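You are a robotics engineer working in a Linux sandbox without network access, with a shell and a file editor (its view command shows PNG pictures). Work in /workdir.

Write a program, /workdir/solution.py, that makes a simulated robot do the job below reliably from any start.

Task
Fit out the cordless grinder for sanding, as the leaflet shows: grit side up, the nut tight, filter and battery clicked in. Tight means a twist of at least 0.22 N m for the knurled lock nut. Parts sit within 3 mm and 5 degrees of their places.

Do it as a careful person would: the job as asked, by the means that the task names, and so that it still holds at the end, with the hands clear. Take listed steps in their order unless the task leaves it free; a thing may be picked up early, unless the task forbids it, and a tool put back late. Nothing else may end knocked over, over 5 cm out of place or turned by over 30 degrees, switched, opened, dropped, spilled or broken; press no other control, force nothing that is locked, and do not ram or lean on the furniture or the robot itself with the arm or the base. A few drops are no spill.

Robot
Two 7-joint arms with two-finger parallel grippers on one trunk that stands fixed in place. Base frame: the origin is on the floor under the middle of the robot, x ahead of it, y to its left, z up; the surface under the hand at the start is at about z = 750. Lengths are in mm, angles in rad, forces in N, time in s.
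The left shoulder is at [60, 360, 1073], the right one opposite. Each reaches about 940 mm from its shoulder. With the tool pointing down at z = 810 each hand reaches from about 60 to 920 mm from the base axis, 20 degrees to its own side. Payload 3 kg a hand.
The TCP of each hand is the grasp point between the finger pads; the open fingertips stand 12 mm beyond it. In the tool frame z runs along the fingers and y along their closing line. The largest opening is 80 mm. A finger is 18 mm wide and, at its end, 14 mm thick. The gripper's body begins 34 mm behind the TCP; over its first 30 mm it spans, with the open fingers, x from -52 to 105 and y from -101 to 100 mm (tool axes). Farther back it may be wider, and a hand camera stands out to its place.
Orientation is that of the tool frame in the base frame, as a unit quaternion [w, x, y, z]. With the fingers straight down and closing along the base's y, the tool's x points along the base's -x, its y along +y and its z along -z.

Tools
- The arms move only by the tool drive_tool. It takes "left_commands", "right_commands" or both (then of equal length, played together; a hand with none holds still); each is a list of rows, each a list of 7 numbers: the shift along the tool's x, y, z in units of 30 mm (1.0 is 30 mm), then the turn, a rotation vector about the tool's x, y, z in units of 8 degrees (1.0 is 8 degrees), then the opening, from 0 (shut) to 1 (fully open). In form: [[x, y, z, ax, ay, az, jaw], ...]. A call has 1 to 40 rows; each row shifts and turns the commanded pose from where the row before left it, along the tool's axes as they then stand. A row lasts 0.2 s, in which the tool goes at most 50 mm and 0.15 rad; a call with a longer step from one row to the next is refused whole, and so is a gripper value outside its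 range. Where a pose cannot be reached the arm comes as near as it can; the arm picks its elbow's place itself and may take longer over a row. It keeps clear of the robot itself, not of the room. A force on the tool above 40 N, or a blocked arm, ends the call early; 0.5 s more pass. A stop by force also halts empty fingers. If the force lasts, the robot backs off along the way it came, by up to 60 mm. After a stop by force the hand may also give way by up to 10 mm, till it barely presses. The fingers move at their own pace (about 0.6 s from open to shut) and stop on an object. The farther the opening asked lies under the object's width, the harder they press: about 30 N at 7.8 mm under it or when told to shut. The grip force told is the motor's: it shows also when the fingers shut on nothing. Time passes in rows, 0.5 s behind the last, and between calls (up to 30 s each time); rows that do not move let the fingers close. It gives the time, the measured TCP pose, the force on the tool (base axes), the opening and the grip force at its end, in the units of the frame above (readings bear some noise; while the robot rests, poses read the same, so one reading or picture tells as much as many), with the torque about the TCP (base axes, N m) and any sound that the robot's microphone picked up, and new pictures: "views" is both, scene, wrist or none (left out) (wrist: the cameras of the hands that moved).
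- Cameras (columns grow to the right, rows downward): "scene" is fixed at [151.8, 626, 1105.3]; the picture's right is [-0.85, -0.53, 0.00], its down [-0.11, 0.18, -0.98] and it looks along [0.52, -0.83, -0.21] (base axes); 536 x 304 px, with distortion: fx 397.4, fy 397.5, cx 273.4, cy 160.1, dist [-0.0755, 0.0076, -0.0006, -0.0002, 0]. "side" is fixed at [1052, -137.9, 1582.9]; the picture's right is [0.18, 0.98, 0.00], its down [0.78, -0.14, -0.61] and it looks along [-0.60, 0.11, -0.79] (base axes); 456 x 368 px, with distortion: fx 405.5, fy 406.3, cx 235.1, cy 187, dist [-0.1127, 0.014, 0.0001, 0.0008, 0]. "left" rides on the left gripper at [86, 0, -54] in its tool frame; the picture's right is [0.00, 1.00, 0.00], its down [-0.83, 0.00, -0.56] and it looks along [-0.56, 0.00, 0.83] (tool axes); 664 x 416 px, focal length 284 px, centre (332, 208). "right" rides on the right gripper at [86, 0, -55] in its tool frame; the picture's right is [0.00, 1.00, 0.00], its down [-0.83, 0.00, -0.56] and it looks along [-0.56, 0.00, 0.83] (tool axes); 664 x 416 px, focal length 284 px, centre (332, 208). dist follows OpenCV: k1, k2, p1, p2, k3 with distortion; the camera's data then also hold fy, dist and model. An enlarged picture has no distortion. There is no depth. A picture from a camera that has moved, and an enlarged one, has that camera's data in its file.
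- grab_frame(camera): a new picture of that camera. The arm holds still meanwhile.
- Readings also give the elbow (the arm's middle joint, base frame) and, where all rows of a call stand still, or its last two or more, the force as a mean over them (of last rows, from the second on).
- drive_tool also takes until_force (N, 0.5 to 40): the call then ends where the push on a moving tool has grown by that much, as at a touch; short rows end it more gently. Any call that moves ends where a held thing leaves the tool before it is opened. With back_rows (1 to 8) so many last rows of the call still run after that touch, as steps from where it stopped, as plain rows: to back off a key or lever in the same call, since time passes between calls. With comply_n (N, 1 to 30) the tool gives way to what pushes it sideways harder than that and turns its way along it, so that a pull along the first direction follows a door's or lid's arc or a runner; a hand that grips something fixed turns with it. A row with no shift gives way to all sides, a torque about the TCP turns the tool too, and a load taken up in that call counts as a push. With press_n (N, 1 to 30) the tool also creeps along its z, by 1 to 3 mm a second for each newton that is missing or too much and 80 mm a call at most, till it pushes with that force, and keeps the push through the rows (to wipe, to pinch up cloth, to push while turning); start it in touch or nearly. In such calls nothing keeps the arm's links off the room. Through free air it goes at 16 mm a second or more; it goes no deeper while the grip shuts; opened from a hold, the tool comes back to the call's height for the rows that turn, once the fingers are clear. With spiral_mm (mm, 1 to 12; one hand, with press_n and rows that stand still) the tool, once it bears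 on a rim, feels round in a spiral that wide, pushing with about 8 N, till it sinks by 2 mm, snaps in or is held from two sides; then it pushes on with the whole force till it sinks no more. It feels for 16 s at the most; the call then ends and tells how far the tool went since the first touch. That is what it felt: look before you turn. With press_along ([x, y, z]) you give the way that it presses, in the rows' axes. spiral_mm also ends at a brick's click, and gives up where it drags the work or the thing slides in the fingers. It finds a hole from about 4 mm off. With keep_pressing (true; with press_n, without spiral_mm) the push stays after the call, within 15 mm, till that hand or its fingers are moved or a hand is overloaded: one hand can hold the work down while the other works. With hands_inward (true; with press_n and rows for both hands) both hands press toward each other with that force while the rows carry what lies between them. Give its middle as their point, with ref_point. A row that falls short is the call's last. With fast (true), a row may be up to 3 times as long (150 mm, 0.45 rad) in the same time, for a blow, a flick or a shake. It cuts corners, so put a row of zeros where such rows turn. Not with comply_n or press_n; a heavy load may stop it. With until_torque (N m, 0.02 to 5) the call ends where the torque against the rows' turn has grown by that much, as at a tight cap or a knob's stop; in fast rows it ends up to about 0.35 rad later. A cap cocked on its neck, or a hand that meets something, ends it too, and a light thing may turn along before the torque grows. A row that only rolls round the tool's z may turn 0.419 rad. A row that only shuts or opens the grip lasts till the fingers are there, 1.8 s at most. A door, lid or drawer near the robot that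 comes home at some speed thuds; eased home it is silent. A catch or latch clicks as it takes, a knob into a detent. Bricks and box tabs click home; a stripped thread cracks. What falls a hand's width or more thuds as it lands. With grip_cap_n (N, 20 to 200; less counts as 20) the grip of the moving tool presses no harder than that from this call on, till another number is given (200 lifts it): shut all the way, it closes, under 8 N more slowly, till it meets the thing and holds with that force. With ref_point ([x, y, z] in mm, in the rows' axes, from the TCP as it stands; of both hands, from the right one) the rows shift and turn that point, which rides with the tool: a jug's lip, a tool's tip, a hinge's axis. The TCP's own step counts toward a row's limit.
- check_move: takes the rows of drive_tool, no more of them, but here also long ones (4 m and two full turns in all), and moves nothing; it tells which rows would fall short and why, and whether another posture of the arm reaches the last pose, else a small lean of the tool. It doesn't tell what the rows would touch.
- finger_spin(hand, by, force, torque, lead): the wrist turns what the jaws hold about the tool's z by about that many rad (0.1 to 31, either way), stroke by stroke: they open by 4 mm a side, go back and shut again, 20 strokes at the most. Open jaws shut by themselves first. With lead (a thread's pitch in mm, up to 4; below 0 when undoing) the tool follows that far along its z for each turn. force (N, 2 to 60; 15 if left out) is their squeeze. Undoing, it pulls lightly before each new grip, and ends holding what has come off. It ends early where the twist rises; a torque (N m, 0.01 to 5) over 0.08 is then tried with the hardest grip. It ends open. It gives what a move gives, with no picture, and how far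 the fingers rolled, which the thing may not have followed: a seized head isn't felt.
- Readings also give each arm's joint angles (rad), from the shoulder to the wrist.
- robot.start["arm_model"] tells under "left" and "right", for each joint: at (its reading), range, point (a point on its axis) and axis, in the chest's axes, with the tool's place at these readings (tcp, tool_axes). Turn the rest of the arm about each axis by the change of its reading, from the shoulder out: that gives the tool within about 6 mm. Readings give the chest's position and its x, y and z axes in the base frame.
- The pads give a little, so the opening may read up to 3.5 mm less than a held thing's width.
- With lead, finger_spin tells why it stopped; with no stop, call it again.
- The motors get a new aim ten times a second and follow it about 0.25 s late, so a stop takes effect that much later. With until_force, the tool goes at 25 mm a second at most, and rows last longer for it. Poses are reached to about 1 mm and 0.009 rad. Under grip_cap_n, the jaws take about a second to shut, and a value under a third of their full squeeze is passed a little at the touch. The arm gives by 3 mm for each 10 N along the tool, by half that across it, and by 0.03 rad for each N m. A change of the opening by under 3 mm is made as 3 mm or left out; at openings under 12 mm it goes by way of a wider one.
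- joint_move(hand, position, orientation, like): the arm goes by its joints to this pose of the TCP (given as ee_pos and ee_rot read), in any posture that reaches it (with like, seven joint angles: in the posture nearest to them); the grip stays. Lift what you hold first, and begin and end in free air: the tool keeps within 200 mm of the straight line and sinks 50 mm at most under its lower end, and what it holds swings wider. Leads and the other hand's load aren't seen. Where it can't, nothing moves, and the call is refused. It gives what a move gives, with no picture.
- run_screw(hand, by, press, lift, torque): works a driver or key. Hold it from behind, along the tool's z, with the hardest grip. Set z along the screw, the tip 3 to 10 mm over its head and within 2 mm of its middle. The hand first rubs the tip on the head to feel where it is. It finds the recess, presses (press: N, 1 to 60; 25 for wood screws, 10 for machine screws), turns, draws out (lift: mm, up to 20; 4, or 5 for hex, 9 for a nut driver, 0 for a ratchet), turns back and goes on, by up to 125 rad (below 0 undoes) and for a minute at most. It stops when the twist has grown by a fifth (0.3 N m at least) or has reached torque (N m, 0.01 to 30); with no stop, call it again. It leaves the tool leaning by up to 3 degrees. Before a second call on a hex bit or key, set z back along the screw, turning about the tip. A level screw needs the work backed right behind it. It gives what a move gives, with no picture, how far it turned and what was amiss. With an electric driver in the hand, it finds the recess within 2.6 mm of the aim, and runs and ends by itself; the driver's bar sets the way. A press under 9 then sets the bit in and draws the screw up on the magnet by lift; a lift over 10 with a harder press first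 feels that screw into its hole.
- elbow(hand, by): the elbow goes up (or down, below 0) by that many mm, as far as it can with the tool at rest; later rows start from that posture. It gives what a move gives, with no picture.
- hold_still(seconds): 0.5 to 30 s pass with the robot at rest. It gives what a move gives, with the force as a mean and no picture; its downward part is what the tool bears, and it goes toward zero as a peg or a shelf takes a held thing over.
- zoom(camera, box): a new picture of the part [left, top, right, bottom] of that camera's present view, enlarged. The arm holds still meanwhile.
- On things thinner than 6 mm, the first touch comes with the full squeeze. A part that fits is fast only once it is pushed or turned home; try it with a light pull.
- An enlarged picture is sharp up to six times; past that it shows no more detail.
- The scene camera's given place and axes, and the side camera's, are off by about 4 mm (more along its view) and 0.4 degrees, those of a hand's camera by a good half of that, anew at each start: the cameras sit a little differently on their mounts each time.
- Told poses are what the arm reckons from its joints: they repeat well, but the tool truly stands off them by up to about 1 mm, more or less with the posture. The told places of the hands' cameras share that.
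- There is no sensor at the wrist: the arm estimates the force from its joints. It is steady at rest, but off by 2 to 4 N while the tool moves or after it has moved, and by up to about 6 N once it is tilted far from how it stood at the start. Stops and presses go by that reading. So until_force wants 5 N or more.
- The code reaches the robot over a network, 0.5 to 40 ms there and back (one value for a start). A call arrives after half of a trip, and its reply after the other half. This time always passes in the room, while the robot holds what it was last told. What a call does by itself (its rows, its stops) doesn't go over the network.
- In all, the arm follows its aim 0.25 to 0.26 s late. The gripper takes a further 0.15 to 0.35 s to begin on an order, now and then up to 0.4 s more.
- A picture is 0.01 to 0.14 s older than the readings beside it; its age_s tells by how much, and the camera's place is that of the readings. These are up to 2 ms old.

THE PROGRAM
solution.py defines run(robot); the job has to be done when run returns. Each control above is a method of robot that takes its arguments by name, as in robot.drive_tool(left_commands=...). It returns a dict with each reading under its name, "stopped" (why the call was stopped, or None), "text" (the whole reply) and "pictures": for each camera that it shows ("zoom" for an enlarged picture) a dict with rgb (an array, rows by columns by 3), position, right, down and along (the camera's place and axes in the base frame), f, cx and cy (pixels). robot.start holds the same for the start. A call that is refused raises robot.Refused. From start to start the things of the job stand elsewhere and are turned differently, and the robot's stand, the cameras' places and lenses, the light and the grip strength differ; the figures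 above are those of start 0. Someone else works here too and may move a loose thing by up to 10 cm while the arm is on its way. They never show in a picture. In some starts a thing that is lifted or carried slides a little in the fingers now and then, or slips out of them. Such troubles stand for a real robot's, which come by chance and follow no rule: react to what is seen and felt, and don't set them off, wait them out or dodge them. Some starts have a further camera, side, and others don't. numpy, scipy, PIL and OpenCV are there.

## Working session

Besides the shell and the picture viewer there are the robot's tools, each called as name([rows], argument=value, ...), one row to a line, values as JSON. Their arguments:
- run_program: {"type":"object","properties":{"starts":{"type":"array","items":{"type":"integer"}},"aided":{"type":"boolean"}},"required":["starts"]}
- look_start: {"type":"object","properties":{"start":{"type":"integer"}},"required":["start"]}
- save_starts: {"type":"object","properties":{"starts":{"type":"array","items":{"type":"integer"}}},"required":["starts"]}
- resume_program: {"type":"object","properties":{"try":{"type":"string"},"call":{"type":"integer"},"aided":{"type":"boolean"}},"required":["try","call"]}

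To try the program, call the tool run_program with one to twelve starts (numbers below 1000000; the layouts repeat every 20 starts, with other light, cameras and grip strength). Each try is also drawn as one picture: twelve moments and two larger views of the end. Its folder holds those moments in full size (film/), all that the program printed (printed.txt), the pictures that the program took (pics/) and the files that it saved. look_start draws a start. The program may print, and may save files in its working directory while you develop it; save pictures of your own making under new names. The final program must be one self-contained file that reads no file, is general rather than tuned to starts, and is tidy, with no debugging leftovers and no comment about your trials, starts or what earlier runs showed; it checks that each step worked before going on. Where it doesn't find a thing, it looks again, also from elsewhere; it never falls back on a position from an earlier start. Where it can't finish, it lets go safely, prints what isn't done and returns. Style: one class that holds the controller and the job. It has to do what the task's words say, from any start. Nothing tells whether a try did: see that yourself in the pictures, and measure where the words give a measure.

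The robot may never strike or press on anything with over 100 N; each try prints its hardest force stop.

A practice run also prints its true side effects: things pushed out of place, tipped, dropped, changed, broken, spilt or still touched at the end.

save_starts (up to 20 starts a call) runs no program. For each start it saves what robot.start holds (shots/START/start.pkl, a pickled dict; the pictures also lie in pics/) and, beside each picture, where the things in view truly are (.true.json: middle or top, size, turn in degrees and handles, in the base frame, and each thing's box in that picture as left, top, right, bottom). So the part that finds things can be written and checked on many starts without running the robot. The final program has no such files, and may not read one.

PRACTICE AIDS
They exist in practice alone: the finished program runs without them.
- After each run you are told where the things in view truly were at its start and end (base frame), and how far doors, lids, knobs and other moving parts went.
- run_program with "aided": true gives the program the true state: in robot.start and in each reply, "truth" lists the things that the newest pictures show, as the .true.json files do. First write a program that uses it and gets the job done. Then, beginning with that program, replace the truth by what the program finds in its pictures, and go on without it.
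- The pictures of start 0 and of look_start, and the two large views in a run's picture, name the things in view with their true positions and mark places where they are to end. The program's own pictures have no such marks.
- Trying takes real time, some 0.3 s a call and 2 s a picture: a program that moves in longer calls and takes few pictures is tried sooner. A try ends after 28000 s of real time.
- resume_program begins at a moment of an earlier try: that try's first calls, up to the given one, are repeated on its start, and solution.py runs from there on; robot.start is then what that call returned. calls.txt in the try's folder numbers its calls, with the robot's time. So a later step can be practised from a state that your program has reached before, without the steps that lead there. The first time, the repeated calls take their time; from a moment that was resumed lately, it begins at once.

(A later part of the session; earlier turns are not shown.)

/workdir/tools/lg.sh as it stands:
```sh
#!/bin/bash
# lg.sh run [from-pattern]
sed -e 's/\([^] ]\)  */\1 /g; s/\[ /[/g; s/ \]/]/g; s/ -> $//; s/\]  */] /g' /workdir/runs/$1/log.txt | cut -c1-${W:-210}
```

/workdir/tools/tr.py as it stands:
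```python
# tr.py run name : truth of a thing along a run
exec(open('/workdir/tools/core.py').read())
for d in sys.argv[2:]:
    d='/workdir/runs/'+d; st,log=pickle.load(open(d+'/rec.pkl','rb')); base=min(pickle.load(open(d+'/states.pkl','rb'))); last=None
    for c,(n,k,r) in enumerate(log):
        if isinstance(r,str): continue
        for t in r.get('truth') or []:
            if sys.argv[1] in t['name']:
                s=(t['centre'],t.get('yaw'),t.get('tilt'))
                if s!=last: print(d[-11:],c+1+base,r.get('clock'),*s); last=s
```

```bash
cd /workdir; W=170 tools/lg.sh 029_start2 | grep -v 'sight_kit\|look_at\|back_off\|release\|line_up\|travel.*calls' ; python3 tools/tr.py guard 029_start2
```

```text
[348] keep_guard_level -> (105s)
[350] inspect guard -> [4.82,11.59]
[351] level_guard 11.59 -> (97s)
[351] prop_guard -> (23s)
[353] * right [-206.1 -515.4 383.8] F [2.1 -2.3 -0.1] o 80.0 
[358] * left {'until_force': 5} [3.3 69.2 101.7] F [1.8 0.2 -0.8] o 0.0 
[359] * left {'until_force': 7} [1.9 67.3 105.6] F [2. 2.9 0.1] o 0.0 stopped in row 14 (left hand): TOUCH
[361] * right [-0.3 -73.6 86.6] F [-2.7 -0.4 -1.5] o 57.9 
[364] * right {'until_force': 7} [0. -14.1 85.2] F [-3.1 -4.1 -1.4] o 57.9 
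[365] * right [-0.4 -13.6 85.3] F [-3.4 -0.9 -2.2] o 46.4 
[369] * right {'until_force': 12} [-0.3 -12.8 85.1] F [-3.7 -0.4 -2.4] o 46.4 stopped in row 9 (right hand): TOUCH
[370] * right {'until_force': 12} [-0.4 -12.2 85.3] F [-4.1 -1. -2.7] o 46.4 stopped in row 10 (right hand): TOUCH
[371] * right [-0.4 -12.2 85.3] F [-3.7 -0.5 -2.6] o 58.2 
[376] * right [-1.2 0.5 233.5] F [2.2 -0.6 -0.3] o 80.0 
[377] inspect guard -> [1.62,0.20]
[378] install filter -> (119s)
[378] click_in filter !! the right hand fell short by 23 mm and 1 degrees
[378] fetch filter -> <[0. 150. 38.2] [0. 0. 0.]> (12s)
[378] plan_fitting filter -> {hand=right grip={pose=<[-0. -0. 50.] [-127.3 127.3 0.]> width=8 cost=0.00 fits=True} target=<[0. 150. 38.2] [0. 0. 0.]>}
[378] take filter {hand=right grip={pose=<[-0. -0. 50.] [-127.3 127.3 0.]> width=8 cost=0.00 fits=True} target=<[0. 150. 38.2] [0. 0. 0.]>} -> (12s)
[381] sight filter <[105.6 -104.5 0.2] [-0.2 -0.1 0.1]> -> <[105.2 -104. -0.2] [0.3 -0.1 -0.1]> m0.98 n246
[383] * right [104.8 -103.4 94.7] F [0.5 -0.4 1.] o 21.8 
[384] * right {'until_force': 9} [105.5 -104.8 50.1] F [2.7 -2.5 1.3] o 21.8 
[385] * right [105.5 -104.8 50.1] F [2.6 -2.7 1.] o 7.0 
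[386] sight_held -> in hand <[-1.1 0.1 50.] [-127.1 127.3 -0.4]> at <[105.1 -103.6 24.4] [0.4 0.1 -0.1]> m0.97
[387] lower filter <[0. 150. 38.2] [0. 0. 0.]> 12 -> (20s)
[391] sight_held -> in hand <[-0.9 0.3 50.1] [-127.1 127.2 -0.3]> at <[-1.6 149.8 89.2] [-0.1 -0.1 -0.]> m0.95
[394] sight_held -> in hand <[-0.9 0.3 49.9] [-126.9 127.5 -0.3]> at <[0.2 149.4 73.6] [-0.2 0.1 -0.]> m0.96
[398] * right {'until_force': 7} [0.1 149.7 90.4] F [2.9 1.2 0.] o 7.0 stopped in row 18 (right hand): TOUCH
[398] sight_held -> in hand <[-1.3 0.1 50.2] [-127.2 127.1 -1.]> at <[0.1 150.7 40.2] [0.2 0.3 -0.2]> m0.97
[400] * right {'until_force': 18} [0.7 150.1 88.9] F [-2.6 -1.4 15.1] o 7.0 
[401] * right {'until_force': 28} [0.3 150.2 87.7] F [-7.7 -4.9 36.7] o 7.0 {'heard': 'snap'} 
[402] * right [0.3 150.2 87.8] F [2.6 -0.3 -0.4] o 21.1 
[403] recover
[404] * right [-0.9 147.8 109.7] F [1.8 -1.4 -2.] o 34.9 
[405] survey [filter] [-0.87 147.84 109.67] -> (9s)
[410] * left [-24.1 147.7 239.3] F [-1. 0.4 -0.5] o 79.7 
[411] take_stock view [filter]
[411] sight filter <[0.9 151.2 37.5] [0.2 -0.4 -0.1]> -> <[1.2 150.7 37.3] [0.6 -0.8 0.2]> m0.94 n190
[412] sight battery <[42.8 431.5 12.2] [-58.5 82.8 -105.3]> -> <[42.6 434.7 12.4] [-57.5 83.1 -103.9]> m0.89 n250
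[413] click_in filter -> (48s)
[413] fetch filter -> <[0. 150. 38.2] [0. 0. 0.]> (14s)
[413] plan_fitting filter -> {hand=left grip={pose=<[-0. 0. 50.] [127.3 127.3 -0.]> width=8 cost=0.00 fits=True} target=<[0. 150. 38.2] [0. 0. 0.]>}
[413] take filter {hand=left grip={pose=<[-0. 0. 50.] [127.3 127.3 -0.]> width=8 cost=0.00 fits=True} target=<[0. 150. 38.2] [0. 0. 0.]>} -> (14s)
[416] sight filter <[1.2 150.7 37.3] [0.6 -0.8 0.2]> -> <[0.2 150.9 38.2] [-0.1 -0.2 0.1]> m0.96 n220
[418] * left [0.6 151.2 132.1] F [-0.8 0.8 -0.8] o 21.8 
[419] * left {'until_force': 9} [-1.1 151. 87.9] F [-0.5 -1.1 0.5] o 21.8 
[420] * left [-0.2 150.7 88.9] F [2.7 -1.4 0.7] o 7.0 
[421] * left [-0.8 151.1 113.] F [-0.1 -1. -0.7] o 7.0 {'heard': 'pop'} 
[421] sight_held -> in hand <[0. -0.3 50.4] [127.2 126.9 0.6]> at <[-0.9 150.9 62.6] [-0.7 -0.3 0.2]> m0.94
[422] lower filter <[0. 150. 38.2] [0. 0. 0.]> 12 -> (14s)
[424] sight_held -> in hand <[0.2 0. 50.4] [127.2 127. 0.4]> at <[0.7 150.2 88.] [-0.4 0.1 0.2]> m0.95
[427] sight_held -> in hand <[0.1 -0. 50.6] [127.2 126.8 0.4]> at <[0. 149.5 74.9] [0. -0.2 -0.3]> m0.95
[430] sight_held -> in hand <[0.1 -0. 50.3] [127.1 126.9 0.5]> at <[0.3 149.8 74.] [0.1 -0.2 0.1]> m0.95
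[434] * left {'until_force': 7} [0.2 149.9 90.] F [0.2 -0.5 -0.7] o 7.0 stopped in row 18 (left hand): TOUCH
[434] sight_held -> in hand <[0.1 0.2 50.7] [127.4 126.7 -0.2]> at <[0.4 150.6 39.3] [0.6 -0.3 0.3]> m0.95
[436] * left {'until_force': 18} [0.3 150. 89.9] F [-1.4 -0.2 0.3] o 7.0 stopped in row 10 (left hand): TOUCH
[437] * left {'until_force': 28} [0.4 150.4 88.7] F [-1.3 2.7 0.6] o 7.0 {'heard': 'snap'} stopped in row 14 (left hand): TOUCH
[438] * left [0.4 150.4 88.7] F [-0.1 -1.3 -1.1] o 21.1 
[439] inspect filter -> [0.76,0.08]
[440] keep_guard_level -> (5s)
[443] * left [-0.8 -1. 234.2] F [-0.7 0.3 0.3] o 80.0 
[444] inspect guard -> [1.67,0.40]
[445] install battery !! the battery could not be fitted
[445] click_in battery !! no grip serves for fitting the battery
[445] fetch battery !! no grip serves for fitting the battery
[445] plan_fitting battery
[445] move_aside battery -> (27s)
[445] take battery {hand=left grip={pose=<[-0. -2.5 24.9] [-100.8 100.8 41.8]> width=56 cost=4.50 fits=False} target=<[31.4 322.5 38.] [-0. -0. -150.]>} -> (12s)
[448] sight battery <[42.6 434.7 12.4] [-57.5 83.1 -103.9]> -> <[42.6 434.3 12.] [-57.3 82.6 -104.9]> m0.97 n149
[452] sight battery <[42.6 434.3 12.] [-57.3 82.6 -104.9]> -> <[42.9 434.3 12.2] [-57.6 82.9 -104.7]> m0.95 n149
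[454] * left [89.5 414.2 52.1] F [-0.9 -1.7 1.3] o 70.1 
[455] * left {'until_force': 9} [64.5 422.3 18.] F [-1.6 -0.9 -0.7] o 70.1 
[456] * left [64.6 421.8 17.7] F [-1.3 -1.2 -0.8] o 56.0 
[457] sight_held -> in hand <[16. -0.4 19.7] [101.2 -101.5 -41.8]> at <[42.4 434.5 37.] [-57.6 82.4 -104.6]> m0.97
[458] set_down <[31.4 322.5 38.] [-0. -0. -150.]> -> (14s)
[462] sight_held -> in hand <[15.4 -0.2 19.9] [101.2 -101.9 -41.5]> at <[31.6 322.7 62.7] [0.3 -0.6 -149.6]> m0.94
[466] * left {'until_force': 7} [30.9 325. 63.] F [1.7 -0.6 -2.7] o 56.0 
[467] * left [30.1 324.4 62.] F [1.2 0.1 -1.4] o 70.1 
[468] plan_fitting battery
[468] move_aside battery -> (23s)
[468] take battery {hand=left grip={pose=<[-0. -0. 22.3] [-127.3 127.3 0.]> width=56 cost=0.00 fits=True} target=<[31.4 322.5 38.] [-0. -0. -150.]>} -> (13s)
[470] * left [14.5 351.4 105.5] F [-1.4 -1.2 -1.8] o 80.0 
[472] sight battery <[32.2 322.5 38.] [-0.3 0.2 -150.3]> -> <[31.2 323.3 37.1] [0. 0.2 -150.4]> m0.93 n206
[474] * left [32.7 323.8 105.4] F [-1.6 1.3 -2.2] o 70.1 
[475] * left {'until_force': 9} [30.9 322.7 60.1] F [0.9 -1. 1.8] o 70.1 
[476] * left [31.2 323. 60.1] F [0.1 -1.1 1.9] o 56.0 
[477] sight_held -> in hand <[0.7 -0.3 22.2] [127.5 -126.5 -0.4]> at <[30.5 323.5 61.9] [-0.2 1.1 -150.8]> m0.90
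[478] set_down <[31.4 322.5 38.] [-0. -0. -150.]> -> (9s)
[480] sight_held -> in hand <[0.8 -0.2 22.3] [126.6 -127.6 -0.6]> at <[31.4 323.1 63.4] [-0.5 0.1 -149.4]> m0.89
[484] * left {'until_force': 7} [32. 322.2 60.6] F [0.1 -1.2 -0.7] o 56.0 
[485] * left [31.4 321.2 59.3] F [-0.7 -1.6 0.8] o 70.1 
[486] plan_fitting battery
[486] move_aside battery -> (21s)
[486] take battery {hand=left grip={pose=<[-0. -0. 22.3] [-127.3 127.3 0.]> width=56 cost=0.00 fits=True} target=<[31.4 322.5 38.] [-0. -0. -150.]>} -> (12s)
[488] * left [31.8 322.7 105.9] F [-0.9 -0.3 -1.4] o 80.0 
[489] sight battery <[31.5 322.5 38.3] [-0.5 -0.2 -149.9]> -> <[32.2 321.8 37.2] [-0. 0.2 -150.6]> m0.93 n206
[491] * left [32. 322.7 106.2] F [-0.8 -0.4 -1.3] o 70.1 
[492] * left {'until_force': 9} [32.4 321.8 59.7] F [0.1 2. -2.] o 70.1 
[493] * left [32.6 322.1 59.6] F [1.1 1.6 -2.2] o 56.0 
[494] sight_held -> in hand <[0.6 -0.3 21.6] [126.5 -127.7 -1.]> at <[32.2 322.1 62.5] [-0.5 1. -149.9]> m0.89
[495] set_down <[31.4 322.5 38.] [-0. -0. -150.]> -> (9s)
[497] sight_held -> in hand <[-0.1 -0.3 21.8] [127.5 -126.8 -0.5]> at <[31.4 322.2 63.4] [0.5 0. -151.1]> m0.94
[501] * left {'until_force': 7} [31.3 323.2 59.7] F [-0.1 -0.6 -2.7] o 56.0 
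[502] * left [31.1 323. 58.7] F [-0.1 -0.4 -2.2] o 70.1 
[503] recover
[504] * left [30.8 323.4 103.] F [-1.1 0.2 -2.4] o 80.0 
[505] survey [battery] [30.7 323.33 102.69]
[508] take_stock view [battery]
[508] sight battery <[31.1 322.9 37.9] [-0.4 -0. -150.1]> -> <[30.9 323.6 38.1] [0.1 0.3 -149.1]> m0.91 n155
[509] click_in battery !! no grip serves for fitting the battery
[509] fetch battery !! no grip serves for fitting the battery
[509] plan_fitting battery
[509] move_aside battery -> (20s)
[509] take battery {hand=left grip={pose=<[-0. -0. 22.3] [-127.3 127.3 0.]> width=56 cost=0.00 fits=True} target=<[31.4 322.5 38.] [-0. -0. -150.]>} -> (12s)
[512] sight battery <[30.9 323.6 38.1] [0.1 0.3 -149.1]> -> <[31.4 323.2 36.8] [-0. 0. -149.2]> m0.91 n206
[514] * left [30.9 324.7 105.] F [-0.9 -1.8 0.5] o 70.1 
[515] * left {'until_force': 9} [31.7 323.4 58.5] F [1.6 0.7 -1.9] o 70.1 
[516] * left [31.5 323.4 58.4] F [1.4 0.9 -2.2] o 56.0 
[517] sight_held -> in hand <[0.1 -0.2 21.2] [127.3 -126.3 -0.4]> at <[31.1 323.2 62.7] [-0. 1.1 -149.8]> m0.91
[518] set_down <[31.4 322.5 38.] [-0. -0. -150.]> -> (8s)
[519] sight_held -> in hand <[-0. -0.1 21.1] [127.3 -126.5 -0.2]> at <[31.3 323.2 62.9] [0. 0.9 -149.7]> m0.91
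[523] * left {'until_force': 7} [31.1 323.4 59.2] F [0. -0.5 -1.8] o 56.0 
[524] * left [31.3 323.4 58.1] F [0.7 -0.6 -0.9] o 70.1 
[525] plan_fitting battery
[525] move_aside battery -> (19s)
[525] take battery {hand=left grip={pose=<[-0. -0. 22.3] [-127.3 127.3 0.]> width=56 cost=0.00 fits=True} target=<[31.4 322.5 38.] [-0. -0. -150.]>} -> (11s)
[527] * left [30.7 323.3 105.3] F [-2.4 1.5 -2.7] o 80.0 
[528] sight battery <[31.1 323. 38.2] [0.1 -0.6 -150.2]> -> <[31.5 322.8 37.2] [-0. 1.5 -149.7]> m0.93 n206
[530] * left [30.3 323.4 105.4] F [-2. 1.3 -2.5] o 70.1 
[531] * left {'until_force': 9} [31.8 322.3 59.7] F [-1.3 -0.3 0.5] o 70.1 
[532] * left [31.7 322.3 59.6] F [-1.6 -0.6 0.5] o 56.0 
[533] sight_held -> in hand <[0.1 -0.3 21.7] [-127.8 126.7 -0.4]> at <[31.7 322.5 62.4] [-0.2 1.2 -150.2]> m0.90
[534] set_down <[31.4 322.5 38.] [-0. -0. -150.]> -> (7s)
[535] sight_held -> in hand <[0. -0.3 21.7] [-127.7 126.7 -0.5]> at <[31.7 322.5 62.4] [-0.2 1.1 -150.2]> m0.91
[539] * left {'until_force': 7} [31.7 321.9 60.1] F [-0.2 1.7 -0.7] o 56.0 
[540] * left [31.6 321.9 59.] F [-0.8 2. -0.4] o 70.1 
[541] plan_fitting battery
[541] move_aside battery -> (18s)
[541] take battery {hand=left grip={pose=<[-0. -0. 22.3] [-127.3 127.3 0.]> width=56 cost=0.00 fits=True} target=<[31.4 322.5 38.] [-0. -0. -150.]>} -> (10s)
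[543] * left [31.6 321.8 105.2] F [-1.1 -1.7 -1.6] o 80.0 
[544] sight battery <[31.4 321.8 38.4] [0.2 -0.3 -149.8]> -> <[31.9 321.5 37.2] [-0. 0.2 -149.5]> m0.93 n206
[546] * left [31.7 321.4 105.3] F [-1.1 -1.7 -1.7] o 70.1 
[547] * left {'until_force': 9} [31.6 321.3 59.2] F [0.8 0.8 0.1] o 70.1 
[548] * left [31.6 321.6 59.4] F [1.6 0.4 -0.4] o 56.0 
[549] sight_held -> in hand <[-0.1 -0.3 21.8] [127.7 -126.3 -1.4]> at <[31.6 321.1 62.2] [-0.4 1. -150.]> m0.91
[550] set_down <[31.4 322.5 38.] [-0. -0. -150.]> -> (8s)
[552] sight_held -> in hand <[-0.2 -0.2 21.6] [127.4 -126.4 -1.4]> at <[31.4 322.2 64.] [0.2 0.5 -149.8]> m0.93
[556] * left {'until_force': 7} [31.9 323. 59.5] F [-1. -0.1 -1.9] o 56.0 
[557] * left [31.7 323. 58.6] F [-1. -0.3 -0.7] o 70.1 
[558] recover
[559] * left [30.6 323.7 104.2] F [-2.1 -1.1 -1.5] o 80.0 
[560] survey [battery] [30.08 323.86 103.98]
[563] take_stock view [battery]
[563] sight battery <[32.2 322.4 37.9] [0.1 -0.3 -150.3]> -> <[32.3 322.7 37.8] [-0.6 0.8 -149.6]> m0.94 n169
[564] click_in battery !! no grip serves for fitting the battery
[564] fetch battery !! no grip serves for fitting the battery
[564] plan_fitting battery
[564] move_aside battery -> (19s)
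[564] take battery {hand=left grip={pose=<[-0. -0. 22.3] [-127.3 127.3 0.]> width=56 cost=0.00 fits=True} target=<[31.4 322.5 38.] [-0. -0. -150.]>} -> (12s)
[567] sight battery <[32.3 322.7 37.8] [-0.6 0.8 -149.6]> -> <[31.4 322.3 36.7] [-0.7 1.3 -149.6]> m0.91 n206
[569] * left [31.2 322.9 103.] F [0.5 1.2 -0.6] o 70.1 
[570] * left {'until_force': 9} [32.3 321.4 59.] F [0.1 -0.4 -1.8] o 70.1 
[571] * left [32.3 321.7 59.1] F [-0.4 -0.6 -1.6] o 56.0 
[572] sight_held -> in hand <[-0.1 -0.2 21.3] [-127.3 126.2 -1.]> at <[31.8 322.2 62.6] [-0.8 0.2 -150.]> m0.90
[573] set_down <[31.4 322.5 38.] [-0. -0. -150.]> -> (7s)
[574] sight_held -> in hand <[0.1 -0.1 21.2] [-127.9 126.2 -0.7]> at <[31.8 322.4 62.7] [-0.8 0.7 -150.3]> m0.92
[578] * left {'until_force': 7} [32. 321.9 59.3] F [-1.4 -1.5 -0.4] o 56.0 
[579] * left [31.8 322. 58.3] F [-1.5 -0.7 0.] o 70.1 
[580] plan_fitting battery
[580] move_aside battery -> (18s)
[580] take battery {hand=left grip={pose=<[-0. -0. 22.3] [-127.3 127.3 0.]> width=56 cost=0.00 fits=True} target=<[31.4 322.5 38.] [-0. -0. -150.]>} -> (9s)
[582] * left [32.1 321.5 105.3] F [-0.1 1.4 -3.2] o 80.0 
[583] sight battery <[31.8 322.1 38.2] [0.2 -0. -150.3]> -> <[32.1 321.9 37.2] [-0. 0.2 -150.]> m0.92 n206
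[585] * left [32.1 321.4 105.5] F [0. 1.4 -3.2] o 70.1 
[586] * left {'until_force': 9} [32.6 322. 59.6] F [-0.2 -1.2 -1.4] o 70.1 
[587] * left [32.5 321.9 59.5] F [0. -1.1 -1.4] o 56.0 
[588] sight_held -> in hand <[0.3 -0.3 21.5] [127.7 -126.7 -1.1]> at <[32.5 322.5 62.6] [-0.4 0.9 -150.5]> m0.92
[589] set_down <[31.4 322.5 38.] [-0. -0. -150.]> -> (8s)
[591] sight_held -> in hand <[0.4 -0.3 22.1] [127.5 -126.7 -1.1]> at <[30.7 322.5 63.1] [0.1 -0.2 -149.8]> m0.93
[595] * left {'until_force': 7} [31.7 323. 59.7] F [-1.3 0.2 -0.6] o 56.0 
[596] * left [31.8 323. 58.5] F [-0.6 0.7 -0.4] o 70.1 
[597] plan_fitting battery
[597] move_aside battery -> (19s)
[597] take battery {hand=left grip={pose=<[-0. -0. 22.3] [-127.3 127.3 0.]> width=56 cost=0.00 fits=True} target=<[31.4 322.5 38.] [-0. -0. -150.]>} -> (11s)
[599] * left [32.1 323.8 105.2] F [0.3 -0.2 -1.] o 80.0 
[600] sight battery <[31.4 323.1 37.6] [-0.3 0. -149.9]> -> <[32.1 322.2 37.1] [-0. 0.1 -149.3]> m0.93 n206
[602] * left [32.3 323.5 105.4] F [-0.1 -0.1 -0.3] o 70.1 
[603] * left {'until_force': 9} [31.8 322.1 59.3] F [1.9 0.7 -0.2] o 70.1 
[604] * left [31.6 321.9 59.2] F [2.6 1.4 -0.6] o 56.0 
[605] sight_held -> in hand <[0.3 0. 21.5] [127.6 -126.7 -1.]> at <[31.6 322.6 63.3] [-0.2 1.1 -150.1]> m0.92
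[606] set_down <[31.4 322.5 38.] [-0. -0. -150.]> -> (7s)
[607] sight_held -> in hand <[0.3 0. 21.7] [127.5 -126.7 -1.]> at <[31.6 322.6 63.1] [-0.2 1.1 -150.]> m0.91
[611] * left {'until_force': 7} [31.5 322. 59.3] F [-1. -0.1 -1.1] o 56.0 
[612] * left [31.3 321.9 58.3] F [-0.8 -0.6 -0.7] o 70.1 
[613] recover
[614] * left [30.6 321.9 103.] F [-0.1 0. -1.2] o 80.0 
[615] survey [battery] [30.64 321.92 103.03]
[618] take_stock view [battery]
[618] sight battery <[31.5 322.1 37.6] [-0.3 -0.1 -149.8]> -> <[30.9 322.5 37.1] [-0.5 0.7 -149.2]> m0.91 n167
[619] click_in battery !! no grip serves for fitting the battery
[619] fetch battery !! no grip serves for fitting the battery
[619] plan_fitting battery
[619] move_aside battery -> (20s)
[619] take battery {hand=left grip={pose=<[-0. -0. 22.3] [-127.3 127.3 0.]> width=56 cost=0.00 fits=True} target=<[31.4 322.5 38.] [-0. -0. -150.]>} -> (11s)
[622] sight battery <[30.9 322.5 37.1] [-0.5 0.7 -149.2]> -> <[31.3 322.1 36.9] [-0.1 0.2 -149.4]> m0.93 n206
[624] * left [31.4 322.7 104.2] F [-2.9 0.5 0.5] o 70.1 
[625] * left {'until_force': 9} [31.4 322.6 59.] F [0. 1.2 0.9] o 70.1 
[626] * left [31.3 322.5 59.2] F [0.7 1.4 0.9] o 56.0 
[627] sight_held -> in hand <[-0.8 -0.2 21.6] [126.2 -127.4 -0.2]> at <[31.3 321.8 61.6] [-0. 0.7 -148.7]> m0.93
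[628] set_down <[31.4 322.5 38.] [-0. -0. -150.]> -> (8s)
[630] sight_held -> in hand <[-0.5 -0.2 21.6] [126.3 -127.4 -0.7]> at <[32.2 322.7 63.8] [-0.2 0.7 -149.9]> m0.88
[634] * left {'until_force': 7} [31.5 322.9 60.] F [-1. 0.6 -1.6] o 56.0 
[635] * left [31.4 323. 59.1] F [-1.8 0.2 -1.1] o 70.1 
[636] plan_fitting battery
[636] move_aside battery -> (19s)
[636] take battery {hand=left grip={pose=<[-0. -0. 22.3] [-127.3 127.3 0.]> width=56 cost=0.00 fits=True} target=<[31.4 322.5 38.] [-0. -0. -150.]>} -> (11s)
[638] * left [31.8 322.5 105.7] F [-1.4 0.1 -0.9] o 80.0 
[639] sight battery <[31.6 322.1 38.3] [0.1 0.1 -150.3]> -> <[32.3 321.5 37.2] [-0. 0.2 -151.]> m0.93 n206
[641] * left [31.3 322.1 105.3] F [-1.2 0.3 -1.2] o 70.1 
[642] * left {'until_force': 9} [32.3 321.4 59.5] F [-2. 0.6 0.8] o 70.1 
[643] * left [32.2 321.1 59.6] F [-1.8 0.3 1.4] o 56.0 
[644] sight_held -> in hand <[0.5 -0.2 21.7] [127.7 -126.2 -1.1]> at <[31.7 321.8 62.2] [-0.5 0.8 -151.5]> m0.93
[645] set_down <[31.4 322.5 38.] [-0. -0. -150.]> -> (8s)
[647] sight_held -> in hand <[0.3 -0.4 21.9] [127.5 -126.2 -0.8]> at <[31.2 322. 63.2] [0.2 0.3 -150.3]> m0.92
[651] * left {'until_force': 7} [32.2 322.9 59.6] F [0.2 0.1 -0.7] o 56.0 
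[652] * left [32.2 322.9 59.6] F [0.1 -0.1 0.5] o 70.1 
[653] plan_fitting battery
[653] move_aside battery -> (16s)
[653] take battery {hand=left grip={pose=<[-0. -0. 22.3] [-127.3 127.3 0.]> width=56 cost=0.00 fits=True} target=<[31.4 322.5 38.] [-0. -0. -150.]>} -> (10s)
[655] * left [32. 323.1 106.] F [-0.9 -1.5 -1.2] o 80.0 
[656] sight battery <[31.7 322.7 37.7] [-0.3 -0.1 -149.9]> -> <[31.8 322.2 37.1] [-0.1 0.8 -149.2]> m0.92 n206
[658] * left [31.9 322.8 106.] F [-0.9 -1.4 -1.3] o 70.1 
[659] * left {'until_force': 9} [31.5 322.4 58.9] F [-0.1 -0.5 0.8] o 70.1 
[660] * left [31.6 322.4 59.1] F [-1.2 -0.9 2.6] o 56.0 
[661] sight_held -> in hand <[0.2 -0.1 21.2] [-127.8 126.6 0.5]> at <[31.5 322.3 62.3] [-0.4 1. -149.9]> m0.91
[662] set_down <[31.4 322.5 38.] [-0. -0. -150.]> -> (6s)
[663] sight_held -> in hand <[0.2 -0.2 21.2] [-127.8 126.5 0.5]> at <[31.4 322.3 62.3] [-0.4 1. -149.9]> m0.91
[667] * left {'until_force': 7} [32.2 322.2 59.2] F [-3. 0.1 -1.4] o 56.0 
[668] * left [32.3 322.2 59.3] F [-2.7 -0.1 1.7] o 70.1 
[669] recover
[670] * left [31.1 321.7 103.8] F [-0.9 -0.5 -0.2] o 80.0 
[671] survey [battery] [31.25 321.61 103.76]
[674] take_stock view [battery]
[674] sight battery <[32. 322.3 38.] [0.1 0.3 -150.]> -> <[32.3 322.8 37.4] [-0.3 0.7 -149.3]> m0.90 n166
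[675] click_in battery !! no grip serves for fitting the battery
[675] fetch battery !! no grip serves for fitting the battery
[675] plan_fitting battery
[675] move_aside battery -> (19s)
[675] take battery {hand=left grip={pose=<[-0. -0. 22.3] [-127.3 127.3 0.]> width=56 cost=0.00 fits=True} target=<[31.4 322.5 38.] [-0. -0. -150.]>} -> (10s)
[678] sight battery <[32.3 322.8 37.4] [-0.3 0.7 -149.3]> -> <[32.4 321.3 37.5] [-0.1 0.2 -149.4]> m0.93 n206
[680] * left [33.6 322.6 104.1] F [-0.8 1.5 0.3] o 70.1 
[681] * left {'until_force': 9} [32.8 320.9 60.1] F [0.7 0.2 -0.9] o 70.1 
[682] * left [32.6 321.1 59.9] F [0.9 0.1 -1.1] o 56.0 
[683] sight_held -> in hand <[-0.1 -0. 21.9] [126.9 -126.8 0.]> at <[32. 321.1 63.4] [-0.2 0.6 -149.7]> m0.89
[684] set_down <[31.4 322.5 38.] [-0. -0. -150.]> -> (9s)
[686] sight_held -> in hand <[0.4 -0.1 21.9] [126.9 -126.4 -0.2]> at <[31.8 322.7 62.6] [0.2 0.5 -149.9]> m0.94
[690] * left {'until_force': 7} [32. 322.7 59.7] F [-1.5 -0.4 -1.4] o 56.0 
[691] * left [31.8 322.8 58.8] F [-1.5 -0.4 -0.5] o 70.1 
[692] plan_fitting battery
[692] move_aside battery -> (21s)
[692] take battery {hand=left grip={pose=<[-0. -0. 22.3] [-127.3 127.3 0.]> width=56 cost=0.00 fits=True} target=<[31.4 322.5 38.] [-0. -0. -150.]>} -> (11s)
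[694] sight battery <[31.6 322.6 37.9] [-0.3 0. -149.9]> -> <[32.1 322.1 37.1] [-0.1 0.1 -149.6]> m0.93 n206
[697] * left {'until_force': 9} [32. 321.8 59.] F [-0.8 2.4 1.1] o 70.1 
[698] * left [31.5 322. 59.3] F [-1.3 2.9 2.2] o 56.0 
[699] sight_held -> in hand <[-1.3 -0.1 37.] [-127.6 126.9 -0.4]> at <[32.1 320.8 45.2] [0.4 -0.7 -149.9]> m0.58
[700] set_down <[31.4 322.5 38.] [-0. -0. -150.]> -> (9s)
[702] sight_held -> in hand <[-1.4 -0.1 44.5] [126. -127. -1.4]> at <[32.2 322.8 57.3] [-0.8 2.1 -149.2]> m0.90
[706] * left {'until_force': 7} [30. 324.5 82.2] F [-3.8 -1.3 -2.3] o 55.7 
[707] * left [30.3 324.8 81.3] F [-3.2 -0.2 -1.5] o 69.4 
[708] plan_fitting battery
[708] move_aside battery -> (18s)
[708] take battery {hand=left grip={pose=<[-0. -0. 22.3] [-127.3 127.3 0.]> width=56 cost=0.00 fits=True} target=<[31.4 322.5 38.] [-0. -0. -150.]>} -> (10s)
[710] * left [30.9 322.5 105.5] F [-0.3 -0.8 -2.2] o 79.7 
[711] sight battery <[31. 322.2 37.8] [-0. -0.1 -150.]> -> <[32.1 321.8 37.1] [-0.1 0.8 -149.1]> m0.93 n206
[713] * left [31.1 322.5 105.8] F [-0.6 -1.1 -2.3] o 69.4 
[714] * left {'until_force': 9} [32.2 322.2 59.4] F [-0.5 -1.3 -2.] o 69.4 
[715] * left [32.1 322.2 59.5] F [-0.3 -1.3 -2.1] o 56.0 
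[716] * left [32.4 321.5 83.7] F [1. -0.8 -6.4] o 56.0 
[716] sight_held -> in hand <[-0.1 -0. 21.8] [127.9 -126.3 0.1]> at <[32.2 321.6 62.] [-0.2 0.8 -149.3]> m0.93
[717] set_down <[31.4 322.5 38.] [-0. -0. -150.]> -> (8s)
[719] sight_held -> in hand <[-0.7 -0.1 21.9] [127.7 -126.6 0.]> at <[31.2 322. 63.5] [-0.2 0.1 -150.]> m0.91
[723] * left {'until_force': 7} [32. 322.8 59.8] F [-0.3 -1. -3.8] o 56.0 stopped in row 5 (left hand): TOUCH
[724] * left [31.4 323.3 59.9] F [0. -1.5 -0.6] o 70.1 
[725] TRACE [('run', 1512), ('main', 1579), ('install', 1452)] RuntimeError: the battery could not be fitted
[725] real 545 s, in calls 516
/029_start2 349 None [606.0, -11.0, 858.0] -92.0 13
/029_start2 358 604.1 [606.0, -14.0, 857.0] -92.0 3
/029_start2 359 607.5 [606.0, -15.0, 857.0] -92.0 0
/029_start2 365 618.6 [605.0, -15.0, 857.0] -90.0 0
/029_start2 370 628.8 [605.0, -14.0, 857.0] -90.0 0
/029_start2 420 699.1 [605.0, -14.0, 857.0] -90.0 1
/029_start2 557 834.5 [605.0, -14.0, 857.0] -90.0 2
/029_start2 691 962.4 [605.0, -13.0, 857.0] -90.0 2
```

```bash
cd /workdir && ls && wc -l src/*.py dev/*.py tools/* && cat tools/build.sh
```

```text
dev
pics
runs
shots
solution.py
src
start0
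tools
   216 src/a_geom.py
   149 src/b_models.py
   301 src/c_vision.py
    80 src/d_plan.py
   729 src/e_job.py
    75 dev/base.py
     9 dev/e1.py
    44 dev/e2.py
    17 dev/e3.py
    21 dev/e4.py
    33 dev/e5.py
     4 dev/m_a.py
     2 dev/m_all.py
    19 dev/m_b.py
    10 dev/m_c.py
     8 dev/m_collect.py
     8 dev/m_d.py
     9 dev/m_e.py
    17 dev/m_f.py
     3 dev/m_g.py
     3 dev/m_h.py
     8 dev/m_survey.py
   101 dev/wrap.py
     7 tools/build.sh
    71 tools/core.py
     9 tools/ed.py
    11 tools/fake.py
    12 tools/grid.py
     3 tools/lg.sh
    67 tools/measure.py
    13 tools/mont.py
    17 tools/ortho.py
     8 tools/show.py
    10 tools/t_find.py
     9 tools/t_kit.py
    21 tools/t_mount.py
     8 tools/t_spots.py
    10 tools/tr.py
    17 tools/truth.py
  2159 total
#!/bin/bash
# build.sh [main [run call]]
cd /workdir
if [ -z "$1" ]; then cat src/*.py > solution.py; else cat src/*.py dev/wrap.py dev/$1.py > solution.py
if [ -z "$2" ]; then echo "STATE=None; BASE=0" >> solution.py; else python3 -c "
import pickle;print('STATE=%r; BASE=$3'%pickle.load(open('runs/$2/states.pkl','rb'))[$3].hex())" >> solution.py; fi; fi
python3 -c "import ast;ast.parse(open('/workdir/solution.py').read())" && wc -l solution.py
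```

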